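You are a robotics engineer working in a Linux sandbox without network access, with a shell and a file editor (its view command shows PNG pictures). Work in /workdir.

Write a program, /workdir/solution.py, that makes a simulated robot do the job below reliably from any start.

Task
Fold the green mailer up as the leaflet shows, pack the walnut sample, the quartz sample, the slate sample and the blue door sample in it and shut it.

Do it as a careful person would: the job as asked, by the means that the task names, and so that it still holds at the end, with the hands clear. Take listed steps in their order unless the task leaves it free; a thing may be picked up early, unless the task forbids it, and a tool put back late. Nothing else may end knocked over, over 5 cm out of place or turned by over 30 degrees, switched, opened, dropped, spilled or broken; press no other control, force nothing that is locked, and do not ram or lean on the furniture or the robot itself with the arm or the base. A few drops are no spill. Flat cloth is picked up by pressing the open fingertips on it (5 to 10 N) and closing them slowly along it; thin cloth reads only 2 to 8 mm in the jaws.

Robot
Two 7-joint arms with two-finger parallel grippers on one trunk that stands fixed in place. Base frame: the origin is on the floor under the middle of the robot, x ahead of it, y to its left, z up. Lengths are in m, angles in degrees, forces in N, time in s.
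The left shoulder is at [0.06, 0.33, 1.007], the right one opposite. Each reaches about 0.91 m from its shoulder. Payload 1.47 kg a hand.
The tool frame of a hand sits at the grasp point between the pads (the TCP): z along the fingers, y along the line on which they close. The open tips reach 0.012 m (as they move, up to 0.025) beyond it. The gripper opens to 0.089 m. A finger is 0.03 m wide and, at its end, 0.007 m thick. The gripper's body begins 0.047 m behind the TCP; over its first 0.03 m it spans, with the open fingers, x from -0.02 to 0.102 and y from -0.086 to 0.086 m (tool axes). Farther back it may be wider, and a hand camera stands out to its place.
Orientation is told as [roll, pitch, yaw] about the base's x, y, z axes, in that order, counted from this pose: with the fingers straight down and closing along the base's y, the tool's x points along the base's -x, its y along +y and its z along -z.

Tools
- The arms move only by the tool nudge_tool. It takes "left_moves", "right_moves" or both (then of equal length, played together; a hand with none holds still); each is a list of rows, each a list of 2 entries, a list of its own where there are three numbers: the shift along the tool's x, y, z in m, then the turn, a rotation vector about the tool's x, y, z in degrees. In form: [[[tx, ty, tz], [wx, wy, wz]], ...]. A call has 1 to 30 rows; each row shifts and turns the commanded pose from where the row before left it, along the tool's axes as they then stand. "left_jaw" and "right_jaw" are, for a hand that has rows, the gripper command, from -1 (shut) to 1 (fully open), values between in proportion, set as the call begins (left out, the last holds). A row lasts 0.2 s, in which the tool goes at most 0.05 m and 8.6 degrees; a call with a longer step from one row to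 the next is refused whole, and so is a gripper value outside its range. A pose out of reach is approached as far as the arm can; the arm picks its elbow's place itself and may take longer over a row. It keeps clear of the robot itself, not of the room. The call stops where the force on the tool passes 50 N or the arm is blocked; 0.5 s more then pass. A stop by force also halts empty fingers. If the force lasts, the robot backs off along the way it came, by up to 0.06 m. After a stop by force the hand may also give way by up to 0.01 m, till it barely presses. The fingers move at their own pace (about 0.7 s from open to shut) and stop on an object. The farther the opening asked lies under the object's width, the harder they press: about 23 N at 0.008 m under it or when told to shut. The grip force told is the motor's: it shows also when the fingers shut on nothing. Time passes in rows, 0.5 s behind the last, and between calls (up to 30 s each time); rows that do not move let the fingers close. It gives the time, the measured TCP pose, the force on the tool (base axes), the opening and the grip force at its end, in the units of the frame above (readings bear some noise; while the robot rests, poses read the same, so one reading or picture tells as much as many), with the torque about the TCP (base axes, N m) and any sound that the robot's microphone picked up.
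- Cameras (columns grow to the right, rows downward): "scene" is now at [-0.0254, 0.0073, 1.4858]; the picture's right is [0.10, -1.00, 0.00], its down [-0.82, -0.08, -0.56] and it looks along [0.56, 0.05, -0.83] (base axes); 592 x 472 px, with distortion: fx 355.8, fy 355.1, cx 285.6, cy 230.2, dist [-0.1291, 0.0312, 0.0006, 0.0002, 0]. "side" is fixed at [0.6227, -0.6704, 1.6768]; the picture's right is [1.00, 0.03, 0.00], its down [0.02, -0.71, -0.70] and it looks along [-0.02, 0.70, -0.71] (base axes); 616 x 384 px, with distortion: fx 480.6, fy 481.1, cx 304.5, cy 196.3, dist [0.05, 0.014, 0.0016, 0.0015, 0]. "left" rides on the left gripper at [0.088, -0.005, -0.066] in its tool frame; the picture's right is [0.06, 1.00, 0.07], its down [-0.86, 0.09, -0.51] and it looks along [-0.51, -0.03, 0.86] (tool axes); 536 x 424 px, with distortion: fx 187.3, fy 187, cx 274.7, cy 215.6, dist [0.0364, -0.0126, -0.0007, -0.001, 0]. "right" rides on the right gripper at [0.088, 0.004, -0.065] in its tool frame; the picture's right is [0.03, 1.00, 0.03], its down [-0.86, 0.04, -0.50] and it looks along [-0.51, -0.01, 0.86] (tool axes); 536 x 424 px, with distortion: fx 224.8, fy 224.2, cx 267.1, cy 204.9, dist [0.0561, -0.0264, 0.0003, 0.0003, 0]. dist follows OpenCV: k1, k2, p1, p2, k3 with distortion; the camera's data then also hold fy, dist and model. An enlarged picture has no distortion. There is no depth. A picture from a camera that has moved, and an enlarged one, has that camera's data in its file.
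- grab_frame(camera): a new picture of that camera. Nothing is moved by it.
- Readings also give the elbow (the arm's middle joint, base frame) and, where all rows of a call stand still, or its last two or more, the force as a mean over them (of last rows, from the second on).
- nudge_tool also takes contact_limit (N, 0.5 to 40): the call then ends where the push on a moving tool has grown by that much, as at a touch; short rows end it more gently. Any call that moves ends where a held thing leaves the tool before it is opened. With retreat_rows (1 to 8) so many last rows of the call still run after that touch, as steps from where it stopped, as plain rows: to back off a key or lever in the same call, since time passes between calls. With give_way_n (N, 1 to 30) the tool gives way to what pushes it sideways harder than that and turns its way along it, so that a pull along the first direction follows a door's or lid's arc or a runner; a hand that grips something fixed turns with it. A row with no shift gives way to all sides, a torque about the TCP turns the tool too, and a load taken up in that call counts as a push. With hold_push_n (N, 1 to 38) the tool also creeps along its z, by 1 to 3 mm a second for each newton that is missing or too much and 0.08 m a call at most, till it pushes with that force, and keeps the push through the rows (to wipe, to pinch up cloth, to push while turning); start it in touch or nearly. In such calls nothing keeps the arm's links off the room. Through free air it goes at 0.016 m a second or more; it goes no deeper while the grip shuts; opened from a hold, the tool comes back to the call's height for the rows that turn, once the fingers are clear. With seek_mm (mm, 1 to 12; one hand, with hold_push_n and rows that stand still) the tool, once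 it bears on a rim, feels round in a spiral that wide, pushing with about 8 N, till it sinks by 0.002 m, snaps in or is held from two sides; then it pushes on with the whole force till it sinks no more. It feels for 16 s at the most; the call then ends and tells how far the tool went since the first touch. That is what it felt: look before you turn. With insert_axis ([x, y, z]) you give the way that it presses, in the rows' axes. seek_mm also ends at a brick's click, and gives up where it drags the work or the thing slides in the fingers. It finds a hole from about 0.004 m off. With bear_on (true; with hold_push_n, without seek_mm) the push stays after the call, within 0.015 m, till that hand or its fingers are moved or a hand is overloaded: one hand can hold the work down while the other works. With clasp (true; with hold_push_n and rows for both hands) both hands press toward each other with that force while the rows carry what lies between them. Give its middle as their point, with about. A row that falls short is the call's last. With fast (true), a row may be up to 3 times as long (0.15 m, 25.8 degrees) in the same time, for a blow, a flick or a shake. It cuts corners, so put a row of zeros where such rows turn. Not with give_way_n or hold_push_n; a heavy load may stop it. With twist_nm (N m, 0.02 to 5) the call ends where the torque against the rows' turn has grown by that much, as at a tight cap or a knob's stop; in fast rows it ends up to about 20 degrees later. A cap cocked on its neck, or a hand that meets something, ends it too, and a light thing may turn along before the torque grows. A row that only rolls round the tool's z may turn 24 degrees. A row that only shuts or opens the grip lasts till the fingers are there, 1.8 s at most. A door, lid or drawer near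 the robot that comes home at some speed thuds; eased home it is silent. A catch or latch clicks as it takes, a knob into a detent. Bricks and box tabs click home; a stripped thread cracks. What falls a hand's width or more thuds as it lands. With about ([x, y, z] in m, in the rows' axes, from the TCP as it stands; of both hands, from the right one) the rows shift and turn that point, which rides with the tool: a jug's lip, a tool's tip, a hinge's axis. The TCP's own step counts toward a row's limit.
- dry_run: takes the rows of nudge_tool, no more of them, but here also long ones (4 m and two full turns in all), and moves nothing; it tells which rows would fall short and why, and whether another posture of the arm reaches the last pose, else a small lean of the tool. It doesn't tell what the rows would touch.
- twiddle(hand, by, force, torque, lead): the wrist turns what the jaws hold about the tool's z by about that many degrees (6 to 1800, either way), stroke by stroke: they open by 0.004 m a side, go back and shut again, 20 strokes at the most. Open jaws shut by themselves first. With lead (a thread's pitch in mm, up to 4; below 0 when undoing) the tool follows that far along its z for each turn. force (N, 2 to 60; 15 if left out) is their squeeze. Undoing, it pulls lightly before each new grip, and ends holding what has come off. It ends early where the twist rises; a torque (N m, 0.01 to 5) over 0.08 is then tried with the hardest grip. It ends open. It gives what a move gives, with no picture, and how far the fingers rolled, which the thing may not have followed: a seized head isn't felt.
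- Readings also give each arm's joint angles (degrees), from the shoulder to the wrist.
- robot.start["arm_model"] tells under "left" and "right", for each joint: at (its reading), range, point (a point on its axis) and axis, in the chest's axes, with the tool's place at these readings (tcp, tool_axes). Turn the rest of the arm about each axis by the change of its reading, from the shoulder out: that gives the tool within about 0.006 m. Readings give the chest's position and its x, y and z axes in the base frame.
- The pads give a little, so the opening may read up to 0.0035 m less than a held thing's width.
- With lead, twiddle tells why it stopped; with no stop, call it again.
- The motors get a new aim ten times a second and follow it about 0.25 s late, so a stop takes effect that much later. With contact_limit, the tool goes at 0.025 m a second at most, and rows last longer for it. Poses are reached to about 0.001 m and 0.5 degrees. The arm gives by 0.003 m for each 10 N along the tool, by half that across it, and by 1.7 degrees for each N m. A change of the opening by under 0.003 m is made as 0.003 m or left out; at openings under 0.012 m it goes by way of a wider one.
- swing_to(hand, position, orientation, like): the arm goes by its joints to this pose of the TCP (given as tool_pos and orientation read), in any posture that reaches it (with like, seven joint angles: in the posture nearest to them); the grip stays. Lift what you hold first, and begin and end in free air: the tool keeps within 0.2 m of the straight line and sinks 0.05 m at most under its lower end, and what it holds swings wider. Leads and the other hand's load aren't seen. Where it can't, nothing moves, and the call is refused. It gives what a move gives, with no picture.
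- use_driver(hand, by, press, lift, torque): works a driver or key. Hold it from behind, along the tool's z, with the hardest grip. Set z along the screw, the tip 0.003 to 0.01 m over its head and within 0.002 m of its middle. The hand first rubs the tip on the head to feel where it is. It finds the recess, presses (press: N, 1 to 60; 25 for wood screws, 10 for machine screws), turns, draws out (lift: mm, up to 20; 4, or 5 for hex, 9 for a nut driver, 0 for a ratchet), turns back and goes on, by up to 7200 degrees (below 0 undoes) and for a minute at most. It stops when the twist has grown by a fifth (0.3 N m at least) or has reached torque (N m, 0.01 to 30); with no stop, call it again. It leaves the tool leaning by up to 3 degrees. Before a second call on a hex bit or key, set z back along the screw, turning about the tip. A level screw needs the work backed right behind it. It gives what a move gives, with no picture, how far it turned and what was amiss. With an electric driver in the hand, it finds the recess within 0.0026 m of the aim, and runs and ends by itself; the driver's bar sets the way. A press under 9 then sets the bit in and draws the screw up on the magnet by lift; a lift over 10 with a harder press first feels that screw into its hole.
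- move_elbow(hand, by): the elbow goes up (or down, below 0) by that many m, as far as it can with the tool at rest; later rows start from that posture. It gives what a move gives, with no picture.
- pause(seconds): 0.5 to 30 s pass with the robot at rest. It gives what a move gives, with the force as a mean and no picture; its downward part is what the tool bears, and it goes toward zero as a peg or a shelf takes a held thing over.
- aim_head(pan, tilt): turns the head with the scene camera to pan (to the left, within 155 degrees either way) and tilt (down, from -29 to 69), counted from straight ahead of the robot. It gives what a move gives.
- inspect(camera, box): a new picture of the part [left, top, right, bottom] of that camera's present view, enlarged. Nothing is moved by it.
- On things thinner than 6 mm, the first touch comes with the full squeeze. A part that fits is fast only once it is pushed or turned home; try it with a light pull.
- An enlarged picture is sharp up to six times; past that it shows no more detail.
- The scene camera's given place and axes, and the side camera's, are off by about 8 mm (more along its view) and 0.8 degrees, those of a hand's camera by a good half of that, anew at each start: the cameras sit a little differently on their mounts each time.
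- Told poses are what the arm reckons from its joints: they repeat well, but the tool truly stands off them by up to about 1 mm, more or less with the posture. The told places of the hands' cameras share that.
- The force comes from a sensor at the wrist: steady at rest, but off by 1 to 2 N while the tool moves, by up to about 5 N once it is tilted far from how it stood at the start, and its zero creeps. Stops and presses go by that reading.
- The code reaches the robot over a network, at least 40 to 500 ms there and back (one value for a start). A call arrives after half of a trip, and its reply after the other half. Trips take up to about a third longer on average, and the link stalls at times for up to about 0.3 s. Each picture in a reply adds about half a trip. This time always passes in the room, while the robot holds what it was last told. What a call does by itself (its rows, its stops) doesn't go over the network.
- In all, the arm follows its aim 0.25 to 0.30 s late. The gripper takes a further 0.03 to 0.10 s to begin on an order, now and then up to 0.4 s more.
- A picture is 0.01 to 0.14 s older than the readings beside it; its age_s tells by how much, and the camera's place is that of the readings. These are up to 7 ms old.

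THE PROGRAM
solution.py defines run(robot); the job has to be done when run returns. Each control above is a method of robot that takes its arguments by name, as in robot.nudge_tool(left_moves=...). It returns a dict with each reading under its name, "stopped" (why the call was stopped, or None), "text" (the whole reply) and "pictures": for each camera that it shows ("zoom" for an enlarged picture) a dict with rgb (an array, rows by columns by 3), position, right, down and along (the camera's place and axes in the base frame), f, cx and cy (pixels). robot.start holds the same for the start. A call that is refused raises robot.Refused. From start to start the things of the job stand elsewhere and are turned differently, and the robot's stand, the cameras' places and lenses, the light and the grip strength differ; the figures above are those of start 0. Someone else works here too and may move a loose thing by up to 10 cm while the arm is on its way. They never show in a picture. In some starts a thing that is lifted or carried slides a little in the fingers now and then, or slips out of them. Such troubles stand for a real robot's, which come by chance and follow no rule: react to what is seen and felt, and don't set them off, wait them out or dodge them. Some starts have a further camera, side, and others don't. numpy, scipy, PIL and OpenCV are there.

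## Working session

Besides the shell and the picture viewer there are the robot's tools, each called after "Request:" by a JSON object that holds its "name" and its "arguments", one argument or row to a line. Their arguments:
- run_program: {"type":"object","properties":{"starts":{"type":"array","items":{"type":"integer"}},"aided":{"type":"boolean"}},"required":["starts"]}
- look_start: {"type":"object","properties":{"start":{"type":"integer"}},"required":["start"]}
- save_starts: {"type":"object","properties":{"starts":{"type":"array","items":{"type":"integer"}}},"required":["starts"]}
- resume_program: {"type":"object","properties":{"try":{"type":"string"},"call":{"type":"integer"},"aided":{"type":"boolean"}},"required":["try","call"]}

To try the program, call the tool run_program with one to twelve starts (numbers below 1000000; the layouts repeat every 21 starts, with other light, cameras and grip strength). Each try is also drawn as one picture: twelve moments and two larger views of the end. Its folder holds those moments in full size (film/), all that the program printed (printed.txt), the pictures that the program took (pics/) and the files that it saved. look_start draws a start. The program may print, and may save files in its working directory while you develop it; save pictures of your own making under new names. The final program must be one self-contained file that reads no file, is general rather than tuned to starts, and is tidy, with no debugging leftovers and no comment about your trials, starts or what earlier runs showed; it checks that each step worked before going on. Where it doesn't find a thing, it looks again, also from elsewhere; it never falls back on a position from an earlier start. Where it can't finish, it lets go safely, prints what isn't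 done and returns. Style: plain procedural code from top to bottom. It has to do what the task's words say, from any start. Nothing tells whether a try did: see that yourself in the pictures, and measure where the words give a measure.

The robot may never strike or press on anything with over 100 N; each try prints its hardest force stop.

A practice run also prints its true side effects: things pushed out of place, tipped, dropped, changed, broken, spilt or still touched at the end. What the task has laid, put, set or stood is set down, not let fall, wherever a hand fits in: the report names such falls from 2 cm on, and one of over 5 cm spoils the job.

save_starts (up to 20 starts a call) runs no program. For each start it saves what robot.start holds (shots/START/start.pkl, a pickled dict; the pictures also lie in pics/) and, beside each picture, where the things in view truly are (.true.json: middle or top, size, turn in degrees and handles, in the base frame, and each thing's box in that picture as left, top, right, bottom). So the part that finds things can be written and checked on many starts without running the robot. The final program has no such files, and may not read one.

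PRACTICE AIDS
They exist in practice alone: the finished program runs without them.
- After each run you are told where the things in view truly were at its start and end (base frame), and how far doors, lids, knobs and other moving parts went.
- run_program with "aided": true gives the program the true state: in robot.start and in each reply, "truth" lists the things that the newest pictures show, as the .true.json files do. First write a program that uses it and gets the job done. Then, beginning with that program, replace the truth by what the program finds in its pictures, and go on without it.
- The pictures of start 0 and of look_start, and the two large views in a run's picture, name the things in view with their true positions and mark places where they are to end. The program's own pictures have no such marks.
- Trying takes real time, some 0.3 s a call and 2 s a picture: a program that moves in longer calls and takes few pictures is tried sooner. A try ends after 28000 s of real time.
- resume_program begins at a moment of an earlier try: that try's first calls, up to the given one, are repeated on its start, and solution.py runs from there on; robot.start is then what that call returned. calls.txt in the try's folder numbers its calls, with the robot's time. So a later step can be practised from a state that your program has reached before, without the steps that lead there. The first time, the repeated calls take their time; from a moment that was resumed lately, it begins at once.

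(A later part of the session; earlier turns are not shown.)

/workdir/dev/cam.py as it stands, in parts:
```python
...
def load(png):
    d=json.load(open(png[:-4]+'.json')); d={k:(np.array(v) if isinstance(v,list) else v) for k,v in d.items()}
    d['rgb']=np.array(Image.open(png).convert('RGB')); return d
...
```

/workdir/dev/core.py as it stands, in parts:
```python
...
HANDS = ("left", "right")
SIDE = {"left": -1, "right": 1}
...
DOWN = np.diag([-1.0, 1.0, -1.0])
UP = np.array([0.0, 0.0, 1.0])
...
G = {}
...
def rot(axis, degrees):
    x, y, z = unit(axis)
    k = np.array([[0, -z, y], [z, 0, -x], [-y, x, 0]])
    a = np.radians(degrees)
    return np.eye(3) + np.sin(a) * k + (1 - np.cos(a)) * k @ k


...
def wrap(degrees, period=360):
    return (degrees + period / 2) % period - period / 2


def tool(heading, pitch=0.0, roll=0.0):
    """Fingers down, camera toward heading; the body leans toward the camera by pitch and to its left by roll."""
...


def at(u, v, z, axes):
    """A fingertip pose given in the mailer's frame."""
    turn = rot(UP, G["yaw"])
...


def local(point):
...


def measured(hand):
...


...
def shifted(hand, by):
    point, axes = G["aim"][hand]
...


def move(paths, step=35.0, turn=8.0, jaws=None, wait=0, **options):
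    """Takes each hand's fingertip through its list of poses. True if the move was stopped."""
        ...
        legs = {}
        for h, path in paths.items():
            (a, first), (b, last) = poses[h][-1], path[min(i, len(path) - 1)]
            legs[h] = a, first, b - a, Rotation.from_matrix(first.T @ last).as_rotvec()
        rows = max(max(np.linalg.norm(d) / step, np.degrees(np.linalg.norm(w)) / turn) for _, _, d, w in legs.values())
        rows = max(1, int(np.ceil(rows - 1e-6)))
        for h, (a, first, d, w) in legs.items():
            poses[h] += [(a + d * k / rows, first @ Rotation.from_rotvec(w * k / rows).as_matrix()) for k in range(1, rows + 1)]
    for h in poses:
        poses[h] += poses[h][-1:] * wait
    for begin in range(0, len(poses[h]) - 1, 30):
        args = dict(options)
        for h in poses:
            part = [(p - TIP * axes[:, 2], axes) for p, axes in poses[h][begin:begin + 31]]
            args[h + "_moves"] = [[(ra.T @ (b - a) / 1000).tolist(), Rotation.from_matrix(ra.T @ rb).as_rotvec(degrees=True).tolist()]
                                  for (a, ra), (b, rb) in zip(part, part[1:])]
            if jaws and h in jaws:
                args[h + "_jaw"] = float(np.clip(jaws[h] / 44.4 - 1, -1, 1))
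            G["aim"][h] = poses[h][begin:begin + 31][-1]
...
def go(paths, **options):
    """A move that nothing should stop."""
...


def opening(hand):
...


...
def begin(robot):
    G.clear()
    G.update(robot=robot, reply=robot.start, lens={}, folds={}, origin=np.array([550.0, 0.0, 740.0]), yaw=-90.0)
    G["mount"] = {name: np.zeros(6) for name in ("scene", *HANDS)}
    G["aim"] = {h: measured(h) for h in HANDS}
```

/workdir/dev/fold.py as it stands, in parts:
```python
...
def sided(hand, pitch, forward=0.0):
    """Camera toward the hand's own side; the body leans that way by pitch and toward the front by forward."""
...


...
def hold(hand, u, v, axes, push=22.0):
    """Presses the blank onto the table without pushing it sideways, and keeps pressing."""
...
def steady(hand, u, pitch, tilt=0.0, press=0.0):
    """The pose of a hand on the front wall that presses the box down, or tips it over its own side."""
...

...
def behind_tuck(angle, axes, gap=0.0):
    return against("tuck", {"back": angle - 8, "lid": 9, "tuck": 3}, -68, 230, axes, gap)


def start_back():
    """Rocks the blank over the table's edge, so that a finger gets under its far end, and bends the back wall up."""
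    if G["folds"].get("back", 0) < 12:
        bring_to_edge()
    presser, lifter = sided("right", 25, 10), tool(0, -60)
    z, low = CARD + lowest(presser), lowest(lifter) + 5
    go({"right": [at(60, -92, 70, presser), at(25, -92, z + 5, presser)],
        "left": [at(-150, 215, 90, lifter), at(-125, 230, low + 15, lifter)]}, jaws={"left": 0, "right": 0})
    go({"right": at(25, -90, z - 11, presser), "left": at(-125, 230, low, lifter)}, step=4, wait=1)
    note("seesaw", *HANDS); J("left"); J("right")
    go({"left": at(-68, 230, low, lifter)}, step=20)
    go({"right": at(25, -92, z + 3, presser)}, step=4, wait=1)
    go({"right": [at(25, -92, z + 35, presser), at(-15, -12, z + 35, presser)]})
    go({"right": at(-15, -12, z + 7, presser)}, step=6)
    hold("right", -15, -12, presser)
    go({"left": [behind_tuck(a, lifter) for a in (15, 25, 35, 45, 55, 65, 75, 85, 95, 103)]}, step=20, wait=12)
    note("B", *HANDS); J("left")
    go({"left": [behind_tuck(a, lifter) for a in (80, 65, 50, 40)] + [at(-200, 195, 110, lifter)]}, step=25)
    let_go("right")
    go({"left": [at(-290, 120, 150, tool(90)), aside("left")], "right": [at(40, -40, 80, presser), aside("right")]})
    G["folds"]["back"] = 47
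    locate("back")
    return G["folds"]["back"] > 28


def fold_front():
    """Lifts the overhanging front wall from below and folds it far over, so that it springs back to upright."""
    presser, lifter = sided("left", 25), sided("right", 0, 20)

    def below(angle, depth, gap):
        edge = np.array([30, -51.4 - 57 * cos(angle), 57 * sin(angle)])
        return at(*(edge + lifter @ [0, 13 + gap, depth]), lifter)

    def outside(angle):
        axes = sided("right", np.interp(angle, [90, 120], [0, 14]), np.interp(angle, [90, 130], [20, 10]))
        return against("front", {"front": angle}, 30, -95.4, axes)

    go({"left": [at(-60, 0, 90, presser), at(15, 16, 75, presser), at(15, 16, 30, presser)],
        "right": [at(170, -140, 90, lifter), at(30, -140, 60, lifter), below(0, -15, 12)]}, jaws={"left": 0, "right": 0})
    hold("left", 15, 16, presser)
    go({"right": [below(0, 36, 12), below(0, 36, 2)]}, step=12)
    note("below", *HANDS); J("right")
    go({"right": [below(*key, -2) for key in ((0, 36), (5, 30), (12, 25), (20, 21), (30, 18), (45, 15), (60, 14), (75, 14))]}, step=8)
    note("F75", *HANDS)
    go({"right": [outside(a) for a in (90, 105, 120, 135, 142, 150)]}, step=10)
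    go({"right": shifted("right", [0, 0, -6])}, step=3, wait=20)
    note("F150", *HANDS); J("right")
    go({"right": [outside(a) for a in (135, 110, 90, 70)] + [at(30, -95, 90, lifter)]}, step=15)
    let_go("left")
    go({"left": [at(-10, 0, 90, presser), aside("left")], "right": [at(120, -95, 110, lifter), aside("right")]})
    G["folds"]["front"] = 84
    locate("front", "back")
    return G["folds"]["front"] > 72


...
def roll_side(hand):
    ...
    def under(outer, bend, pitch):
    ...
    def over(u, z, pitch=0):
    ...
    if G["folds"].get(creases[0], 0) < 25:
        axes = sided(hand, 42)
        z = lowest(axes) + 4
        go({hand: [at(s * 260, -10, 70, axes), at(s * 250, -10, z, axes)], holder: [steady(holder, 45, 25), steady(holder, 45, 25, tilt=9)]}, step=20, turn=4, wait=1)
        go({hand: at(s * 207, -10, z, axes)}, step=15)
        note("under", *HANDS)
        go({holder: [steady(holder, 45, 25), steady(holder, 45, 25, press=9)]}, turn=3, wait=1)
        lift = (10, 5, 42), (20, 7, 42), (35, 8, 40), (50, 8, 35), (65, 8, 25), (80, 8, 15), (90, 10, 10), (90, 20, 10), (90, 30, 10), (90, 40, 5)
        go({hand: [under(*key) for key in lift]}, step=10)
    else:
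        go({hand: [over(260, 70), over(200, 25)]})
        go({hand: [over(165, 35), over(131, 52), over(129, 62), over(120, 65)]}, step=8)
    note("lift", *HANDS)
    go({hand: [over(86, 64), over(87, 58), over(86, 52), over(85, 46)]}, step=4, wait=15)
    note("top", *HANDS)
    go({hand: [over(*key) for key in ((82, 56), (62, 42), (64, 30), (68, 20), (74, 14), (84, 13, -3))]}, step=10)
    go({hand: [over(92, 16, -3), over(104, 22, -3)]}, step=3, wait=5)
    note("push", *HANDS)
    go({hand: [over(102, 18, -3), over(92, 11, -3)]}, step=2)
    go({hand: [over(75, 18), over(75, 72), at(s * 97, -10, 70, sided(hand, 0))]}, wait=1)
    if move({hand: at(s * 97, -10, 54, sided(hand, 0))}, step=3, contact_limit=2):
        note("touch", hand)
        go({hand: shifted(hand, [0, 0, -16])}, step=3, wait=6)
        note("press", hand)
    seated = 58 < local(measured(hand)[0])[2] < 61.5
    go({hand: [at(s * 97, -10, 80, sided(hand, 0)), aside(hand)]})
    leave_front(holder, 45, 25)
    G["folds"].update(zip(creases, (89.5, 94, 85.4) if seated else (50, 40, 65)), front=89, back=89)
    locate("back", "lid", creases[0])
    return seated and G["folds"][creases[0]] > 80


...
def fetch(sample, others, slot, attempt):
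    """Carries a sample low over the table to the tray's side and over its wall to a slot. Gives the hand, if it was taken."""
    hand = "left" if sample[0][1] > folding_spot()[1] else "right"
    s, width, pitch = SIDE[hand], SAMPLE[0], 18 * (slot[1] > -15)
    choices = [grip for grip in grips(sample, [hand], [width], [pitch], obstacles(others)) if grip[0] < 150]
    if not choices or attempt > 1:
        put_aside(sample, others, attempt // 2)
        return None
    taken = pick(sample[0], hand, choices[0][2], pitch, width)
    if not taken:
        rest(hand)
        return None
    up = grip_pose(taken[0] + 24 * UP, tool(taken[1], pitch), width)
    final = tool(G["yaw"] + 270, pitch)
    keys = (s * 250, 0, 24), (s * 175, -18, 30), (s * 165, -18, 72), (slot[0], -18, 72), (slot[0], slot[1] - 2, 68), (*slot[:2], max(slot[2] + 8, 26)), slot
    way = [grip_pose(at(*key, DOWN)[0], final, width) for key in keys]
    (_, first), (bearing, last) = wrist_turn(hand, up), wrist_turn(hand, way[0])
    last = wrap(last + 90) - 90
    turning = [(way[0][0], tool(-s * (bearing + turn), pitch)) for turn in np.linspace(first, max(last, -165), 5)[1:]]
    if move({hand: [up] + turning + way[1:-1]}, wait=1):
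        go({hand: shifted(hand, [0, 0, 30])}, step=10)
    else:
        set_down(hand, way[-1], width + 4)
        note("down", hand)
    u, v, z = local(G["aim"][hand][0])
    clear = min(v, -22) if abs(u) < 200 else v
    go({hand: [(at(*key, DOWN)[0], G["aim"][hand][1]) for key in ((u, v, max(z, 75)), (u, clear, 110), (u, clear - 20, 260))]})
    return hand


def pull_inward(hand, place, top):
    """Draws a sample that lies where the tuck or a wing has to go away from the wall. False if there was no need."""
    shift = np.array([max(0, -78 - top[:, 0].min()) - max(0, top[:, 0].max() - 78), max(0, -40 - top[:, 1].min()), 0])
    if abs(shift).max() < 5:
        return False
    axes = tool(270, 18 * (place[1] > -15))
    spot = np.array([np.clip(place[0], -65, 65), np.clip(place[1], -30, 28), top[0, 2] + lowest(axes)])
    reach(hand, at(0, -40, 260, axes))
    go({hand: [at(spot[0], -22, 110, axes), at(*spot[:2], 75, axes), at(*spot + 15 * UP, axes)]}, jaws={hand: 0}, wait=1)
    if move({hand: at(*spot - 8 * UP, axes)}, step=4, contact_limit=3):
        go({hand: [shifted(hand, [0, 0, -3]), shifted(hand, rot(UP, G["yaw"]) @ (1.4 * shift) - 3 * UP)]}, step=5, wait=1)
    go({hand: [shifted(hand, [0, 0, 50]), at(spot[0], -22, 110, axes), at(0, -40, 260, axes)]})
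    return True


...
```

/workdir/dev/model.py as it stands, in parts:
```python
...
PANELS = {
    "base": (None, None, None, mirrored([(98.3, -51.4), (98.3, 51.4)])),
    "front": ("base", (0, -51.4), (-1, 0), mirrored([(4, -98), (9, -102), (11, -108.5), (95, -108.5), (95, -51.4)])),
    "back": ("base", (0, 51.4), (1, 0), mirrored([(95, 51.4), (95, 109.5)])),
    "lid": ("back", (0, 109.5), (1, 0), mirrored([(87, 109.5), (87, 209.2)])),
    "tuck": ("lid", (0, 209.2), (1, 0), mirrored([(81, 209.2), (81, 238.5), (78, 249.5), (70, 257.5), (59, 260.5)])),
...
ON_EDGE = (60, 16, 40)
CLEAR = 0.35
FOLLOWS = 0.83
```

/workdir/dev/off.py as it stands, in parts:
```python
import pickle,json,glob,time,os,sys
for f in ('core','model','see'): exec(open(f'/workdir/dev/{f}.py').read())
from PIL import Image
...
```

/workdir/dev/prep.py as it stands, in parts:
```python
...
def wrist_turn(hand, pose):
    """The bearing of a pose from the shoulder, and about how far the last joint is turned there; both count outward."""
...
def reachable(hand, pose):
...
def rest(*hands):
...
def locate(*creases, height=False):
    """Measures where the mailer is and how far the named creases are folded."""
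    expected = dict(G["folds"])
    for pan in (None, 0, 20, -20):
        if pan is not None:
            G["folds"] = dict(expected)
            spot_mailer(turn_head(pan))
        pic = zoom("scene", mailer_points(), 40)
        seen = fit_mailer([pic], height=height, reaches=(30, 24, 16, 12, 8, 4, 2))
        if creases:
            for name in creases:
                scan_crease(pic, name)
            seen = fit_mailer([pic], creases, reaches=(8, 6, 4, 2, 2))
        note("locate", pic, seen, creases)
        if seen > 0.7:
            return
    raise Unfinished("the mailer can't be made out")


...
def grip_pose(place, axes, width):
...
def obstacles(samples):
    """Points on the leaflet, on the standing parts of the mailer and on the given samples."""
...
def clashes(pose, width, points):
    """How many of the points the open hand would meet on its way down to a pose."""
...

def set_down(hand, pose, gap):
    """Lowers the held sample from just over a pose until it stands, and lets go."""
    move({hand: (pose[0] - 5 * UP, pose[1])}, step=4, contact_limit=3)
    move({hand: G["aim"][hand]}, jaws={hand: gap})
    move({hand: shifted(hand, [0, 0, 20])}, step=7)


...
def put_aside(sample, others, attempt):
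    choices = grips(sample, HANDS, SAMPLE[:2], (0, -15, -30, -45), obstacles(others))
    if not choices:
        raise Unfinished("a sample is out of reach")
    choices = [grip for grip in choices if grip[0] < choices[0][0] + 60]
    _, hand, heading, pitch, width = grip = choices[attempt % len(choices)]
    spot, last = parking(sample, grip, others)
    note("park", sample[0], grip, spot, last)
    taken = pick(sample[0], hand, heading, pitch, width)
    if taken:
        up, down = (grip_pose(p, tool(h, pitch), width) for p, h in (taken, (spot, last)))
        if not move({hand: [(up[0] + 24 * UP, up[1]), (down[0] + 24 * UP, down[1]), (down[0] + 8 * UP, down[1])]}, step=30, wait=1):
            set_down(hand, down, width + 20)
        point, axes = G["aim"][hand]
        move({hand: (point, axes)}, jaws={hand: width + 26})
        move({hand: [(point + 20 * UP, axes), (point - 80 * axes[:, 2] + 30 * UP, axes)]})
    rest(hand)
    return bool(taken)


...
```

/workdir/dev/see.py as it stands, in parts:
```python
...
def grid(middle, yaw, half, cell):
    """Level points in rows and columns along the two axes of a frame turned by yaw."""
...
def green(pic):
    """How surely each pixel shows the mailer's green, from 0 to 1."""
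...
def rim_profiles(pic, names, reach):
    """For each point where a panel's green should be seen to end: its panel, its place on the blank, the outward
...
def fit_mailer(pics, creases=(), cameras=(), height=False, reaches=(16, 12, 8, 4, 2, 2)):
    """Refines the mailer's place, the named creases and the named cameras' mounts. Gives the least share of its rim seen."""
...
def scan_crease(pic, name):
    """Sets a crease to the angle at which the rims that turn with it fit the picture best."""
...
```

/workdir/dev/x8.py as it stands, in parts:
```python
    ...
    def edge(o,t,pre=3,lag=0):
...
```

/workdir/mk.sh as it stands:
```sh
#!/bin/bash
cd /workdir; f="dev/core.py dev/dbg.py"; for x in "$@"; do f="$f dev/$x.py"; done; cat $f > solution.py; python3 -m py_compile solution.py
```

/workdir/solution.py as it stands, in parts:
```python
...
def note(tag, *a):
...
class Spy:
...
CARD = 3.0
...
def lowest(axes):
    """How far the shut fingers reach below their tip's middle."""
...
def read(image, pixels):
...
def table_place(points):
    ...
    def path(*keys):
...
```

```bash
cd /workdir && python3 - <<'E'
import re
def sub(f,a,b):
    s=open(f).read(); assert s.count(a)==1,(f,a,s.count(a)); open(f,'w').write(s.replace(a,b))
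sub('dev/core.py','''            for h in poses:
                G["aim"][h] = measured(h)
            return True''','''            G["aim"] = {h: measured(h) for h in HANDS}
            return True''')
sub('dev/fold.py','''    presser, lifter = sided("right", 25, 10), tool(0, -60)
    z, low = CARD + lowest(presser), lowest(lifter) + 5
''','''    presser, lifter = sided("right", 0, 22), tool(0, -62)
    z, low = CARD + lowest(presser), lowest(lifter) + 4
    depth = 2 - 0.33 * table_place(at(10, -92, 0, DOWN)[0])[0]
''')
sub('dev/fold.py','''at(25, -92, z + 5, presser)],''','''at(10, -92, z + 5, presser)],''')
sub('dev/fold.py','''at(25, -90, z - 11, presser)''','''at(10, -88, z - depth, presser)''')
sub('dev/fold.py','''    go({"left": at(-68, 230, low, lifter)}, step=20)
    go({"right": at(25, -92, z + 3, presser)}, step=4, wait=1)
    go({"right": [at(25, -92, z + 35, presser), at(-15, -12, z + 35, presser)]})
    go({"right": at(-15, -12, z + 7, presser)}, step=6)
    hold("right", -15, -12, presser)
''','''    go({"left": at(-64, 230, low, lifter)}, step=20)
    note("in", *HANDS)
    go({"right": at(10, -92, z + 3, presser)}, step=4)
    note("up", *HANDS)
    go({"right": [at(10, -92, z + 35, presser), at(-25, -8, z + 35, presser)]})
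    go({"right": at(-25, -8, z + 7, presser)}, step=6)
    note("over", *HANDS)
    hold("right", -25, -8, presser)
''')
sub('dev/fold.py','''"tuck": 3}, -68, 230, axes, gap)''','''"tuck": 3}, -64, 230, axes, gap)''')
sub('dev/fold.py','''shifted("right", [0, 0, -6])''','''shifted("right", [0, 0, -4])''')
sub('dev/fold.py','''        go({hand: [over(260, 70), over(200, 25)]})
        go({hand: [over(165, 35), over(131, 52), over(129, 62), over(120, 65)]}, step=8)
''','''        go({hand: [over(270, 70, 30), over(230, 12, 30)]})
        go({hand: [over(*key, 30) for key in ((180, 15), (140, 36), (120, 46), (99, 58))] + [over(91, 58, 15)]}, step=7)
''')
sub('dev/fold.py','''        go({hand: [under(*key) for key in lift]}, step=10)
''','''        go({hand: [under(*key) for key in lift] + [over(86, 64)]}, step=10)
''')
sub('dev/fold.py','''[over(86, 64), over(87, 58), over(86, 52)''','''[over(87, 58), over(86, 52)''')
sub('dev/fold.py','''    go({hand: [over(92, 16, -3), over(104, 22, -3)]}, step=3, wait=5)
    note("push", *HANDS)
    go({hand: [over(102, 18, -3), over(92, 11, -3)]}, step=2)
''','''    braced = shifted(holder, rot(UP, G["yaw"]) @ [-s * 8, 0, 0])
    go({hand: [over(92, 15, -3), over(101, 20, -3)], holder: braced}, step=3, wait=5)
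    note("push", *HANDS)
    go({hand: [over(98, 16, -3), over(88, 10, -3)], holder: [braced, steady(holder, 45, 25, press=9)]}, step=2)
''')
sub('dev/fold.py','''shifted(hand, [0, 0, -16])''','''shifted(hand, [0, 0, -20])''')
sub('dev/fold.py','''[2] < 61.5''','''[2] < 62.3''')
E
cat > sub.py <<'E'
def sub(f,a,b):
    f='/workdir/dev/'+f+'.py'; s=open(f).read(); assert s.count(a)==1,(f,a,s.count(a)); open(f,'w').write(s.replace(a,b))
E
cat > rs <<'E'
#!/bin/bash
# rs RUN CALL FIRST END  -> builds solution.py for resume;  rs -> builds for a full run
cd /workdir; ./mk.sh model see prep fold main
if [ -n "$1" ]; then echo "RESUME = ('/workdir/runs/$1/$(printf %04d $2)_state.pkl', $2, $3, $4)" >> solution.py; ls runs/$1/$(printf %04d $2)_state.pkl; fi
E
chmod +x rs
python3 - <<'E'
import sys; sys.path.insert(0,'/workdir')
from sub import sub
sub('dbg',"G.update(s)\n","G.update(s); G['aim'] = {h: measured(h) for h in HANDS}\n")
E
./rs 043_start10 241 7 13
```

```text
runs/043_start10/0241_state.pkl
```

Request:
{"name": "resume_program", "arguments": {
  "try": "043_start10",
  "call": 241,
  "aided": true
}}

```text
start 10: the program ran to its end; ended at 660 s after 50 calls; force stops 0; side effects: quartz sample was let fall 3 cm into its place; picture: runs/044_start10/film.png
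truly, at the start (base frame, m): green mailer middle [0.571, -0.088, 0.734], turned -73.0 degrees; walnut sample middle [0.437, -0.343, 0.74], turned -51.0 degrees; green mailer inside top [0.575, -0.087, 0.735], turned -73.0 degrees; quartz sample middle [0.613, 0.23, 0.74], turned 135.0 degrees; slate sample middle [0.603, -0.383, 0.74], turned 25.0 degrees; blue door sample middle [0.432, 0.218, 0.74], turned -130.0 degrees; green mailer left inner wall middle [0.515, 0.095, 0.734], turned to -0.0 degrees (shut 90.0, open 0.0); green mailer left wall top middle [0.524, 0.065, 0.734], turned to -0.0 degrees (shut 90.0, open 0.0); green mailer left outer wall middle [0.533, 0.034, 0.734], turned to -0.0 degrees (shut 90.0, open 0.0); green mailer right inner wall middle [0.627, -0.271, 0.734], turned to -0.0 degrees (shut 90.0, open 0.0); green mailer right front ear middle [0.529, -0.224, 0.734], turned to -0.0 degrees (shut 90.0, open 0.0); green mailer left front ear middle [0.461, 0.001, 0.734], turned to -0.0 degrees (shut 90.0, open 0.0); green mailer right wall top middle [0.617, -0.241, 0.734], turned to -0.0 degrees (shut 90.0, open 0.0); green mailer right outer wall middle [0.608, -0.21, 0.734], turned to -0.0 degrees (shut 90.0, open 0.0); green mailer left back ear middle [0.612, 0.047, 0.734], turned to 0.0 degrees (shut 90.0, open 0.0); green mailer right back ear middle [0.681, -0.177, 0.734], turned to 0.0 degrees (shut 90.0, open 0.0)
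truly, at the end (base frame, m): green mailer middle [0.428, -0.158, 0.734], turned -59.0 degrees; walnut sample middle [0.437, -0.343, 0.74], turned -51.0 degrees; green mailer inside top [0.431, -0.156, 0.735], turned -59.0 degrees; quartz sample middle [0.558, -0.052, 0.74], turned -88.0 degrees; slate sample middle [0.648, -0.431, 0.74], turned 26.0 degrees; blue door sample middle [0.635, 0.343, 0.74], turned -132.0 degrees; green mailer right wall top middle [0.476, -0.24, 0.792], turned to 88.5 degrees (shut 90.0, open 0.0); green mailer right front ear middle [0.451, -0.255, 0.761], turned to 89.4 degrees (shut 90.0, open 0.0); green mailer right lid wing middle [0.525, -0.226, 0.842], turned to 1.3 degrees (shut 90.0, open 0.0); green mailer right outer wall middle [0.478, -0.243, 0.763], turned to 89.5 degrees (shut 90.0, open 0.0); green mailer right inner wall middle [0.474, -0.237, 0.764], turned to 90.8 degrees (shut 90.0, open 0.0); green mailer tuck flap middle [0.467, -0.135, 0.917], turned to 1.5 degrees (shut 90.0, open 0.0); green mailer right back ear middle [0.501, -0.225, 0.761], turned to 89.4 degrees (shut 90.0, open 0.0); green mailer front wall middle [0.383, -0.184, 0.762], turned to 89.8 degrees (shut 90.0, open 0.0); green mailer lid middle [0.47, -0.133, 0.842], turned to 1.4 degrees (shut 90.0, open 0.0)
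truly, parts that move: green mailer left inner wall turns from 90 (shut) to 0 (open) degrees: -0 at the start, -0 to 109.1 on the way, 85.2 at the end; green mailer left wall top turns from 90 (shut) to 0 (open) degrees: -0 at the start, -0 to 98.6 on the way, 94 at the end; green mailer left outer wall turns from 90 (shut) to 0 (open) degrees: -0 at the start, -0 to 90.5 on the way, 89.5 at the end; green mailer right inner wall turns from 90 (shut) to 0 (open) degrees: -0 at the start, -0 to 109.6 on the way, 90.8 at the end; green mailer right front ear turns from 90 (shut) to 0 (open) degrees: -0 at the start, -57.1 to 146.1 on the way, 89.4 at the end; green mailer left front ear turns from 90 (shut) to 0 (open) degrees: -0 at the start, -57.1 to 146 on the way, 89.4 at the end; green mailer right wall top turns from 90 (shut) to 0 (open) degrees: -0 at the start, -0 to 88.5 on the way, 88.5 at the end; green mailer right outer wall turns from 90 (shut) to 0 (open) degrees: -0 at the start, -0 to 90.5 on the way, 89.5 at the end
```

```bash
cd /workdir && ./lg 044_start10 . 220
```

```text
runs/044_start10
== lock the left side 241 551.9
#244 pinch r 45.4,-52.0,35.2 e 0.4,-0.6,0.2 F -0.8,0.4,1.6 w2.9 B=88 F=90 Lfe=82 Rbe=89 Rfe=89 Rin=91 Rout=90 Rtop=88 |-0.9,-0.5,1.1,0.0
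#247 under l -206.1,-9.7,13.6 e 0.9,0.3,-0.4 F 0.1,-0.1,0.4 r 52.2,-52.7,42.3 e 1.1,-1.3,-0.5 F -0.9,0.3,1.1 w2.9 B=88 F=90 Rbe=89 Rfe=89 Rin=91 Rout=90 Rtop=88 |1.8,-1.5,15.1,0.1 tilt 9
#249 lift l -70.6,-19.5,64.8 e 0.4,0.5,0.8 F 0.2,0.5,1.9 r 44.8,-49.8,34.7 e -0.2,1.6,8.7 F 1.6,-3.7,17.7 w3.2 F=90 Lbe=89 Lfe=89 Lin=11 Lout=89 Ltop=77 Rfe=89 Rin=91 Rout=90 Rtop=88 |-0.7,1.6,1.1,-0.1
#250 top l -67.0,-18.8,49.3 e 3.0,1.2,3.3 F 1.8,0.9,5.8 r 44.7,-49.7,34.6 e -0.3,1.7,8.6 F 1.5,-3.4,17.4 w3.2 F=90 Lbe=89 Lfe=89 Lin=38 Lout=89 Ltop=99 Rfe=89 Rin=91 Rout=90 Rtop=88 |-0.7,1.6,1.1,-0.1
#252 push l -77.9,-22.7,17.5 e 8.1,-2.7,-1.7 F 11.2,-0.8,0.2 r 44.2,-50.2,34.7 e -8.8,1.2,8.7 F -11.6,0.6,12.5 w3.2 F=90 Lbe=90 Lfe=90 Lin=109 Lout=90 Ltop=71 Rfe=89 Rin=91 Rout=90 Rtop=88 |-2.8,0.9,2.1,1.1 tilt 1
   [253 nudge_tool] heard: click
#255 touch l -95.7,-10.1,62.6 e 0.0,0.0,0.0 F -0.0,-0.2,0.7 F=90 Lbe=89 Lfe=89 Lin=98 Lout=90 Ltop=81 Rfe=89 Rin=91 Rtop=88 |-1.8,1.5,1.1,0.3
#256 press l -93.7,-8.7,60.7 e 2.0,1.4,18.1 F -5.9,-12.9,32.2 F=90 Lbe=90 Lfe=90 Lin=85 Lout=90 Ltop=94 Rfe=89 Rin=91 Rtop=88 |-1.4,2.1,1.1,0.2
#262 locate 0.94 525,-19,731 -88.7 B:91 lid:-2 Louter:89 Lfe=89 Lin=85 Lout=90 Ltop=94 Rfe=89 Rin=91 Rout=90 Rtop=88 |-0.5,-1.0,1.1,-0.1
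== pack the samples 262 605.5
#266 sample scene 0.82 632,341 48.0 b 3,2 0
#267 sample scene 0.82 437,-344 -51.0 w -0,1 0
#268 sample scene 0.74 619,238 -45.0 q 2,1 0
#269 sample scene 0.83 648,-430 27.0 s -0,-1 -1
#272 sample left 0.81 620,239 -45.0 q 1,-0 0
#280 down l 34.4,27.4,59.2 e -1.3,-0.1,-0.2 F -0.1,-0.3,0.4 w64.0 |134.7,-77.4,1.1,17.4
#283 locate 0.04 513,-17,731 -91.7 |143.0,-80.8,1.1,32.2
#285 locate 0.16 485,-125,731 137.2 |19.6,62.6,1.1,163.3
#288 locate 0.63 430,-158,731 -59.1 |-1.3,-1.6,1.1,-0.4
#291 locate 0.65 429,-159,731 -59.3 |-0.9,-0.5,1.1,-0.2
Traceback (most recent call last):
  File "solution.py", line 1431, in run
    work(*step)
    ~~~~^^^^^^^
  File "solution.py", line 1401, in work
    if step(*args):
       ~~~~^^^^^^^
  File "solution.py", line 1284, in pack
    locate()
    ~~~~~~^^
  File "solution.py", line 658, in locate
    raise Unfinished("the mailer can't be made out")
<run_path>.Unfinished: the mailer can't be made out
```

View /workdir/runs/044_start10/film.png

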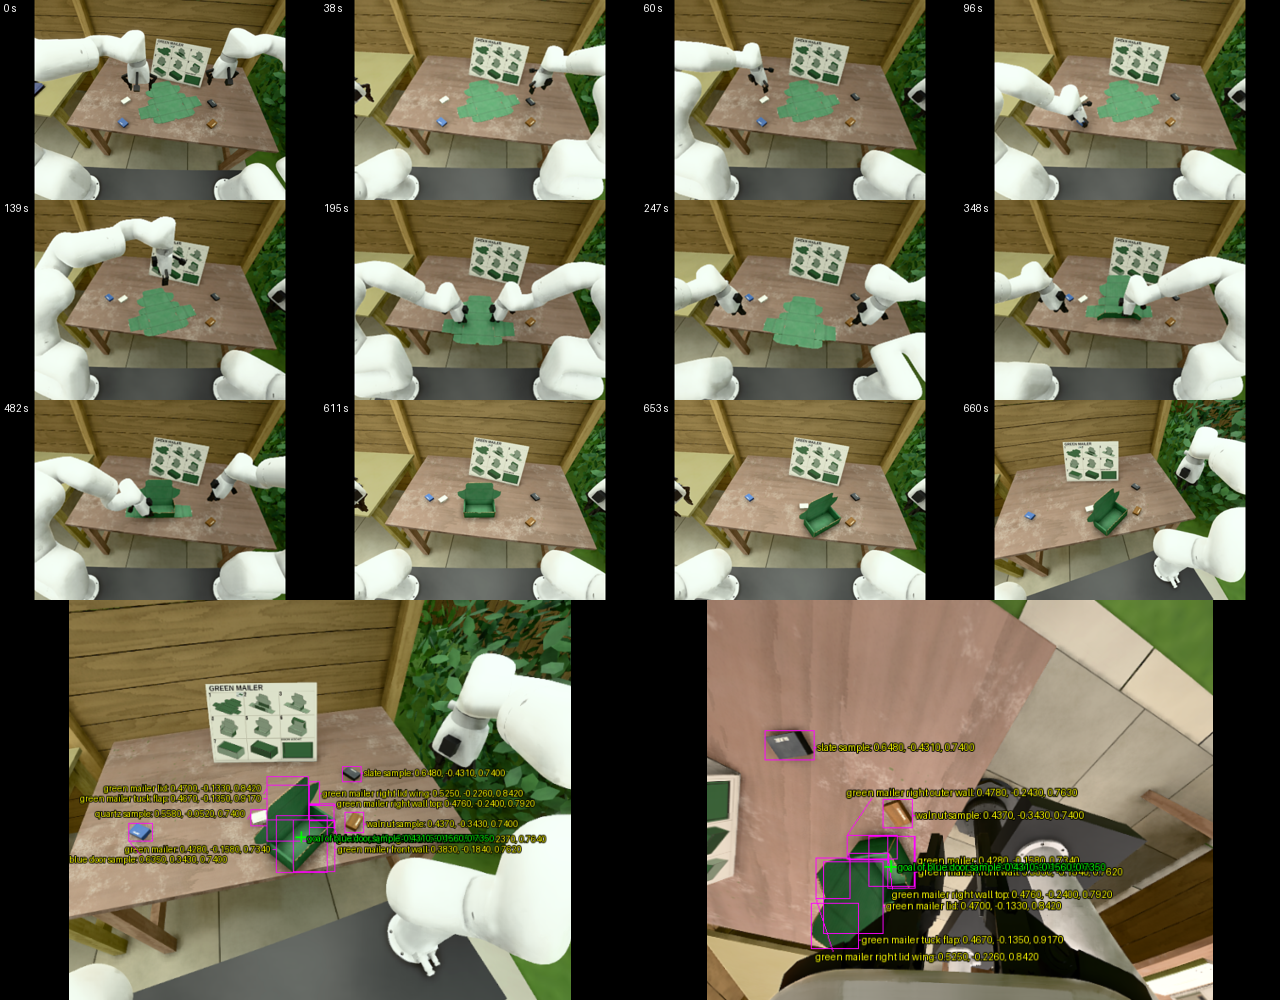

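```bash
cd /workdir && cat dev/off.py && cat > /tmp/a.py <<'E'
exec(open('/workdir/dev/off.py').read())
exec(open('/workdir/dev/prep.py').read())
import pickle
d=pickle.load(open('/workdir/runs/044_start10/0262_state.pkl','rb')); G.update(d['G'])
pts=obstacles([])
for u in (250,300,340):
    print(u,[int(clashes(grip_pose(at(-u,0,24,DOWN)[0],tool(h,18),60),60,pts)) for h in range(45,-181,-15)])
d=pickle.load(open('/workdir/runs/044_start10/0291_locate.pkl','rb')); G.update(d['G'])
pic=d['pics'][0]; pic['rgb']=pic['rgb'].astype(np.float32)
panel, points, normal, line, fall = rim_profiles(pic, PANELS, 2)
im=np.ascontiguousarray(pic['rgb'].astype(np.uint8)[...,::-1])
for l,f in zip(line,fall): cv2.circle(im,tuple(int(x) for x in l[len(l)//2]),2,(255,255,0) if f.max()>0.4 else (0,0,255),-1)
g=(green(pic)*255).astype(np.uint8)
cv2.imwrite('/tmp/m.png',np.hstack([im,np.dstack([g]*3)]))
E
python3 /tmp/a.py
```

```text
import pickle,json,glob,time,os,sys
for f in ('core','model','see'): exec(open(f'/workdir/dev/{f}.py').read())
from PIL import Image
np.set_printoptions(precision=1,suppress=True,linewidth=200)
def reset(z=740.):
    G.update(mount={n:np.zeros(6) for n in ('scene','side','left','right')},origin=np.array([550.,0,z]),yaw=-90.,folds={})
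def start(s):
    d=pickle.load(open(f'/workdir/shots/{s}/start.pkl','rb')); T={}
    for f in glob.glob(f'/workdir/shots/{s}/pics/*.true.json'):
        for t in json.load(open(f))['things']: T[t['name']]=t
    return {k:picture(k,p) for k,p in d['pictures'].items()},T
def loadpic(png,name='scene'):
    d=json.load(open(png[:-4]+'.json')); d['rgb']=np.array(Image.open(png).convert('RGB')); return picture(name,d)
def sheet(ims,cols,scale=1,out='/tmp/m.png'):
    ims=[cv2.resize(np.clip(i if i.ndim==3 else np.dstack([i*255]*3),0,255).astype(np.uint8),None,fx=scale,fy=scale,interpolation=cv2.INTER_AREA) for i in ims]
    h=max(i.shape[0] for i in ims); w=max(i.shape[1] for i in ims); W=np.zeros((h*((len(ims)+cols-1)//cols),w*cols,3),np.uint8)
    for k,i in enumerate(ims): W[k//cols*h:k//cols*h+i.shape[0],k%cols*w:k%cols*w+i.shape[1]]=i
    Image.fromarray(W).save(out)
def overlay(pic):
    im=pic['rgb'].copy(); panel,points,normal,line,fall=rim_profiles(pic,PANELS,2)
    for l,f in zip(line,fall):
        x,y=np.round(l[len(l)//2]).astype(int); im[y:y+2,x:x+2]=(255,255,0) if f.max()>0.4 else (255,0,0)
    return im
def ftxt(): return ' '.join(f"{''.join(w[0] for w in k.split()) if ' ' in k else k}={v:.0f}" for k,v in G['folds'].items())
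TRAY={'front':90,'back':90,**{h+k:v for h in HANDS for k,v in ((' outer',89.5),(' top',94),(' inner',85.4),(' front ear',89.5),(' back ear',89.5))}}
def topview(p,blocks=()):
    pts=grid(np.array([700,0,G['origin'][2]]),180,(450,1000),4); im=read(p['rgb'],project(p,pts)).copy()
    f=lambda q:(int((1000-q[1])/4),int((1148-q[0])/4))
    a,b=G['ends']; cv2.polylines(im,[np.array([f(on_table(*k)) for k in ((500,a),(0,a),(0,b),(500,b))])],False,(255,0,0))
    cv2.line(im,*[f(q) for q in leaflet_points(*G['leaflet'],np.array([-206,206]),np.zeros(2))],(255,0,255))
    for s,q,y in blocks: cv2.circle(im,f(q),12,(255,255,0)); cv2.putText(im,f'{100*s:.0f}',f(q+[0,-50,0]),0,0.4,(255,255,0))
    return im
def off_blank(points,margin):
    q=(points-G['origin'])@rot(UP,G['yaw'])
    return ~np.any([(abs(q[:,0])<a+margin)&(q[:,1]>b-margin)&(q[:,1]<c+margin) for a,b,c in ((220,-50,50),(130,-105,185),(80,0,260))],0)
250 [0, 0, 0, 0, 0, 0, 0, 34, 32, 0, 0, 0, 0, 0, 0, 0]
300 [0, 0, 0, 0, 0, 0, 0, 0, 0, 0, 0, 0, 0, 0, 0, 0]
340 [0, 0, 0, 0, 0, 0, 0, 0, 0, 0, 0, 0, 0, 0, 0, 0]
```

View /tmp/m.png

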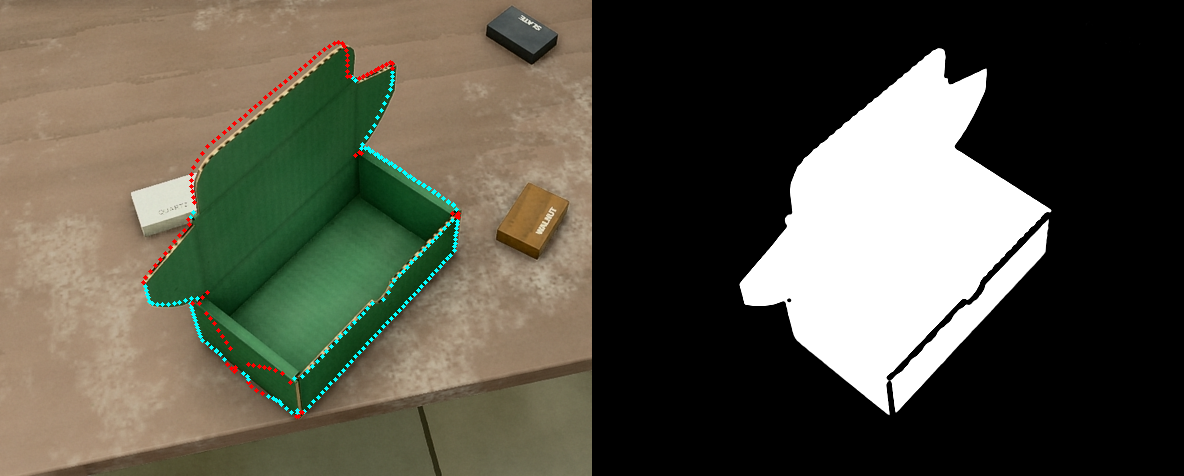

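```bash
cd /workdir && python3 - <<'E'
from sub import sub
sub('prep','''        seen = fit_mailer([pic], height=height, reaches=(30, 24, 16, 12, 8, 4, 2))
        if creases:
            for name in creases:
                scan_crease(pic, name)
            seen = fit_mailer([pic], creases, reaches=(8, 6, 4, 2, 2))
        note("locate", pic, seen, creases)
        if seen > 0.7:
''','''        fit_mailer([pic], height=height, reaches=(30, 24, 16, 12, 8, 4))
        for name in creases:
            scan_crease(pic, name)
        seen = fit_mailer([pic], loose, height=height, reaches=(8, 6, 4, 2, 2))
        note("locate", pic, seen, creases)
        if seen > (0.7 if pan is None else 0.58):
''')
sub('prep','''    expected = dict(G["folds"])
''','''    expected = dict(G["folds"])
    loose = [name for name in PANELS if name in creases or name in expected and name.split()[-1] in ("lid", "tuck", "wing")]
''')
sub('prep','''def set_down(hand, pose, gap):
    """Lowers the held sample from just over a pose until it stands, and lets go."""
    move({hand: (pose[0] - 5 * UP, pose[1])}, step=4, contact_limit=3)
    move({hand: G["aim"][hand]}, jaws={hand: gap})
    move({hand: shifted(hand, [0, 0, 20])}, step=7)
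''','''def lower(hand, pose):
    """Lowers the held sample from over a pose until it stands. Gives how far above the pose that is."""
    move({hand: (pose[0] - 5 * UP, pose[1])}, step=4, contact_limit=3)
    return measured(hand)[0][2] - pose[0][2]


def release(hand, gap):
    move({hand: G["aim"][hand]}, jaws={hand: gap})
    move({hand: shifted(hand, [0, 0, 20])}, step=7)


def route(hand, start, heading, end, pitch, width, points):
    """Poses that carry a sample low over the table from one place to another, clear of these points and of the edge."""
    def pose(place):
        turn = wrist_turn(hand, (place, DOWN))[0] - wrist_turn(hand, (start, DOWN))[0]
        return grip_pose(place + CARRY * UP, tool(heading - SIDE[hand] * turn, pitch), width)

    def cost(via):
        way = np.vstack([np.linspace(start, via, 8), np.linspace(via, end, 8)])
        length = np.linalg.norm(via - start) + np.linalg.norm(via - end)
        hits = sum(clashes(pose(place), width + 20, points) for place in way) + 20 * (not reachable(hand, pose(via)))
        return length + 100 * hits + 20 * max(0, 110 - table_place(via)[0])

    via = min(grid((start + end) / 2, 0, (200, 200), 50).reshape(-1, 3), key=cost)
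    return [pose(place) for place in (start, via, end)]


def lay_down(hand, heading, place, pitch, width, way):
    """Carries the held sample along a way and puts it on the table."""
    down = grip_pose(place, tool(heading, pitch), width)
    if not move({hand: way + [(down[0] + CARRY * UP, down[1]), (down[0] + 8 * UP, down[1])]}, step=30, wait=1):
        lower(hand, down)
    release(hand, width + 22)
    move({hand: shifted(hand, 10 * UP - 80 * G["aim"][hand][1][:, 2])})
''')
sub('prep','''        up, down = (grip_pose(p, tool(h, pitch), width) for p, h in (taken, (spot, last)))
        if not move({hand: [(up[0] + 24 * UP, up[1]), (down[0] + 24 * UP, down[1]), (down[0] + 8 * UP, down[1])]}, step=30, wait=1):
            set_down(hand, down, width + 20)
        point, axes = G["aim"][hand]
        move({hand: (point, axes)}, jaws={hand: width + 26})
        move({hand: [(point + 20 * UP, axes), (point - 80 * axes[:, 2] + 30 * UP, axes)]})
''','''        lay_down(hand, last, spot, pitch, width, route(hand, *taken, spot, pitch, width, obstacles(others))[:-1])
''')
sub('model','CLEAR = 0.35','CLEAR = 0.35\nCARRY = 24')
s=open('dev/fold.py').read(); a=s.index('    up = grip_pose(taken[0] + 24'); b=s.index('def pull_inward')
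s=s[:a]+'''    side = at(s * 325, 0, 0, DOWN)[0]
    way = route(hand, *taken, side, pitch, width, obstacles(others))
    (bearing, first), (_, last) = wrist_turn(hand, way[-1]), wrist_turn(hand, (side, tool(G["yaw"] + 270)))
    headings = -s * (bearing + np.linspace(first, max(wrap(last + 90) - 90, -160), 4))
    if move({hand: way + [grip_pose(side + CARRY * UP, tool(heading, pitch), width) for heading in headings]}):
        move({hand: shifted(hand, [0, 0, 100])})
        rest(hand)
        return None
    locate()
    keys = (s * 250, -10, CARRY), (s * 175, -18, 30), (s * 165, -18, 72), (slot[0], -18, 72), (slot[0], slot[1] - 2, 68), (*slot[:2], slot[2] + 40), slot
    way = [grip_pose(at(*key, DOWN)[0], tool(G["yaw"] + 270, pitch), width) for key in keys]
    if not move({hand: way[:-1]}, wait=1):
        height = lower(hand, way[-1])
        note("down", hand)
        if height > 22 and opening(hand) > width - 5:
            lay_down(hand, headings[-1], side, pitch, width, way[-2::-1])
            return hand
        release(hand, width + 4)
    u, v, z = local(G["aim"][hand][0])
    clear = min(v, -22) if abs(u) < 260 else v
    go({hand: [(at(*key, DOWN)[0], G["aim"][hand][1]) for key in ((u, v, max(z + 10, 75)), (u, clear, 110), (u, clear - 20, 260))]})
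    return hand


'''+s[b:]
open('dev/fold.py','w').write(s)
sub('fold','''front=89, back=89)
''','''front=89, back=89)
    G["folds"].update({hand + ear: 89.5 if seated else 84 for ear in (" front ear", " back ear")})
''')
E
./rs 044_start10 262 8 13
```

```text
runs/044_start10/0262_state.pkl
```

Request:
{"name": "resume_program", "arguments": {
  "try": "044_start10",
  "call": 262,
  "aided": true
}}

```text
start 10: the program ran to its end; ended at 1481 s after 446 calls; force stops 0; side effects: none; picture: runs/045_start10/film.png
truly, at the start (base frame, m): green mailer middle [0.571, -0.088, 0.734], turned -73.0 degrees; walnut sample middle [0.437, -0.343, 0.74], turned -51.0 degrees; green mailer inside top [0.575, -0.087, 0.735], turned -73.0 degrees; quartz sample middle [0.613, 0.23, 0.74], turned 135.0 degrees; slate sample middle [0.603, -0.383, 0.74], turned 25.0 degrees; blue door sample middle [0.432, 0.218, 0.74], turned -130.0 degrees; green mailer left inner wall middle [0.515, 0.095, 0.734], turned to -0.0 degrees (shut 90.0, open 0.0); green mailer left wall top middle [0.524, 0.065, 0.734], turned to -0.0 degrees (shut 90.0, open 0.0); green mailer left outer wall middle [0.533, 0.034, 0.734], turned to -0.0 degrees (shut 90.0, open 0.0); green mailer right inner wall middle [0.627, -0.271, 0.734], turned to -0.0 degrees (shut 90.0, open 0.0); green mailer right front ear middle [0.529, -0.224, 0.734], turned to -0.0 degrees (shut 90.0, open 0.0); green mailer left front ear middle [0.461, 0.001, 0.734], turned to -0.0 degrees (shut 90.0, open 0.0); green mailer right wall top middle [0.617, -0.241, 0.734], turned to -0.0 degrees (shut 90.0, open 0.0); green mailer right outer wall middle [0.608, -0.21, 0.734], turned to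 -0.0 degrees (shut 90.0, open 0.0); green mailer left back ear middle [0.612, 0.047, 0.734], turned to 0.0 degrees (shut 90.0, open 0.0); green mailer right back ear middle [0.681, -0.177, 0.734], turned to 0.0 degrees (shut 90.0, open 0.0)
truly, at the end (base frame, m): green mailer middle [0.524, -0.017, 0.734], turned -89.0 degrees; walnut sample middle [0.55, 0.018, 0.743], turned 91.0 degrees; green mailer inside top [0.528, -0.017, 0.735], turned -89.0 degrees; quartz sample middle [0.553, -0.054, 0.743], turned -89.0 degrees; slate sample middle [0.637, -0.391, 0.74], turned 30.0 degrees; blue door sample middle [0.551, -0.052, 0.759], turned 91.0 degrees
truly, parts that move: green mailer left inner wall turns from 90 (shut) to 0 (open) degrees: -0 at the start, -0 to 109.1 on the way, 85.1 at the end; green mailer left wall top turns from 90 (shut) to 0 (open) degrees: -0 at the start, -0 to 98.6 on the way, 94.1 at the end; green mailer left outer wall turns from 90 (shut) to 0 (open) degrees: -0 at the start, -0 to 90.5 on the way, 89.5 at the end; green mailer right inner wall turns from 90 (shut) to 0 (open) degrees: -0 at the start, -0 to 90.8 on the way, 90.8 at the end; green mailer right front ear turns from 90 (shut) to 0 (open) degrees: -0 at the start, -0 to 89.4 on the way, 89.4 at the end; green mailer left front ear turns from 90 (shut) to 0 (open) degrees: -0 at the start, -0 to 90.2 on the way, 89.4 at the end; green mailer right wall top turns from 90 (shut) to 0 (open) degrees: -0 at the start, -0 to 88.5 on the way, 88.5 at the end; green mailer right outer wall turns from 90 (shut) to 0 (open) degrees: -0 at the start, -0 to 89.5 on the way, 89.5 at the end
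```

```bash
cd /workdir && ./lg 045_start10 . 220 | grep -v "sample scene" | grep -v " locate 0.9" | head -50; ls runs/045_start10/*inside* | head -5
```

```text
runs/045_start10
== pack the samples 262 605.8
#272 sample left 0.85 620,239 -45.0 q 1,-0 0
#280 down l 34.8,28.3,10.1 e 0.0,0.0,0.0 F 0.3,-0.1,0.6 w60.2 |-0.7,-0.8,1.1,-0.3
inside [((0.89), '35,26,3', 16), ((0.83), '27,24,19', 16), ((0.36), '25,7,3', 40), ((0.27), '39,39,3', 40), ((0.0), '48,-12,3', 16), ((0.0), '-32,16,3', 16)] 1
#296 sample right 0.83 436,-344 -51.0 w 1,1 0
#303 down r -36.6,27.5,9.8 e 0.0,0.0,0.0 F -0.5,0.6,0.9 w60.2 |-1.7,-0.4,1.1,-0.4
inside [((0.91), '36,26,3', 16), ((0.86), '-36,26,3', 16), ((0.85), '38,24,19', 16), ((0.78), '-31,23,19', 16), ((0.49), '-27,36,3', 40), ((0.35), '37,16,3', 40)] 2
== pack the samples 315 727.2
#323 sample left 0.86 634,344 48.0 b 1,-1 0
#330 down l 35.1,26.9,27.0 e 0.0,0.0,0.0 F 0.3,0.3,0.9 w60.2 |-0.5,-0.5,1.1,-0.3
inside [((0.89), '35,25,19', 16), ((0.88), '-35,25,3', 16), ((0.81), '-38,23,19', 16), ((0.78), '42,28,3', 16), ((0.46), '-35,35,3', 40), ((0.41), '31,40,3', 40)] 2
== pack the samples 342 787.5
#348 park 643,-421,731 5575 right 297 -30 60 615,-328,731 297.0
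#351 sample right 0.76 648,-431 27.0 s -0,-0 -1
#375 park 599,-324,731 4982 right 27 -30 40 663,-425,731 27.0
#378 sample right 0.74 614,-328 27.0 s 1,0 -1
#407 park 645,-420,731 4983 right 27 -45 40 615,-328,731 27.0
#410 sample right 0.80 664,-425 27.0 s 0,1 -1
#439 park 616,-328,731 -41 right 117 0 60 615,-328,731 117.0
#442 sample right 0.79 616,-328 27.0 s -1,0 0
#465 park 600,-322,731 4982 right 27 -30 40 632,-436,731 27.0
#468 sample right 0.76 615,-328 27.0 s 0,-0 0
#482 park 627,-426,731 4968 right 207 -15 40 533,-499,731 207.0
#485 sample right 0.77 631,-435 27.0 s 1,-0 0
#499 park 530,-489,731 4958 right 27 -30 40 620,-404,731 27.0
#502 sample right 0.76 534,-500 27.0 s 0,1 0
#517 park 607,-400,731 4970 right 27 -30 40 620,-283,731 27.0
#520 sample right 0.76 621,-405 27.0 s 1,1 0
#548 park 620,-282,731 -19 right 117 -15 60 620,-283,731 117.0
#551 sample right 0.76 620,-282 27.0 s -0,-1 0
#581 park 621,-283,731 -19 right 117 -15 60 620,-283,731 117.0
#584 sample right 0.79 621,-284 27.0 s -0,0 0
#612 park 620,-282,731 -18 right 297 -15 60 620,-283,731 297.0
#615 sample right 0.77 619,-283 27.0 s 1,-0 0
#632 park 615,-275,731 5589 right 30 -30 40 637,-391,731 30.0
#635 sample right 0.76 621,-284 27.0 s 0,0 0
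#663 park 637,-391,731 -34 right 120 -15 60 637,-391,731 120.0
#666 sample right 0.79 638,-392 30.0 s -1,1 0
#696 park 637,-391,731 -34 right 120 -15 60 637,-391,731 120.0
#699 sample right 0.78 637,-391 30.0 s 0,-0 0
Traceback (most recent call last):
  File "solution.py", line 1463, in run
    work(*step)
    ~~~~^^^^^^^
  File "solution.py", line 1439, in work
    raise Unfinished("could not " + what)
<run_path>.Unfinished: could not pack the samples

runs/045_start10/0288_inside.pkl
runs/045_start10/0311_inside.pkl
runs/045_start10/0338_inside.pkl
```

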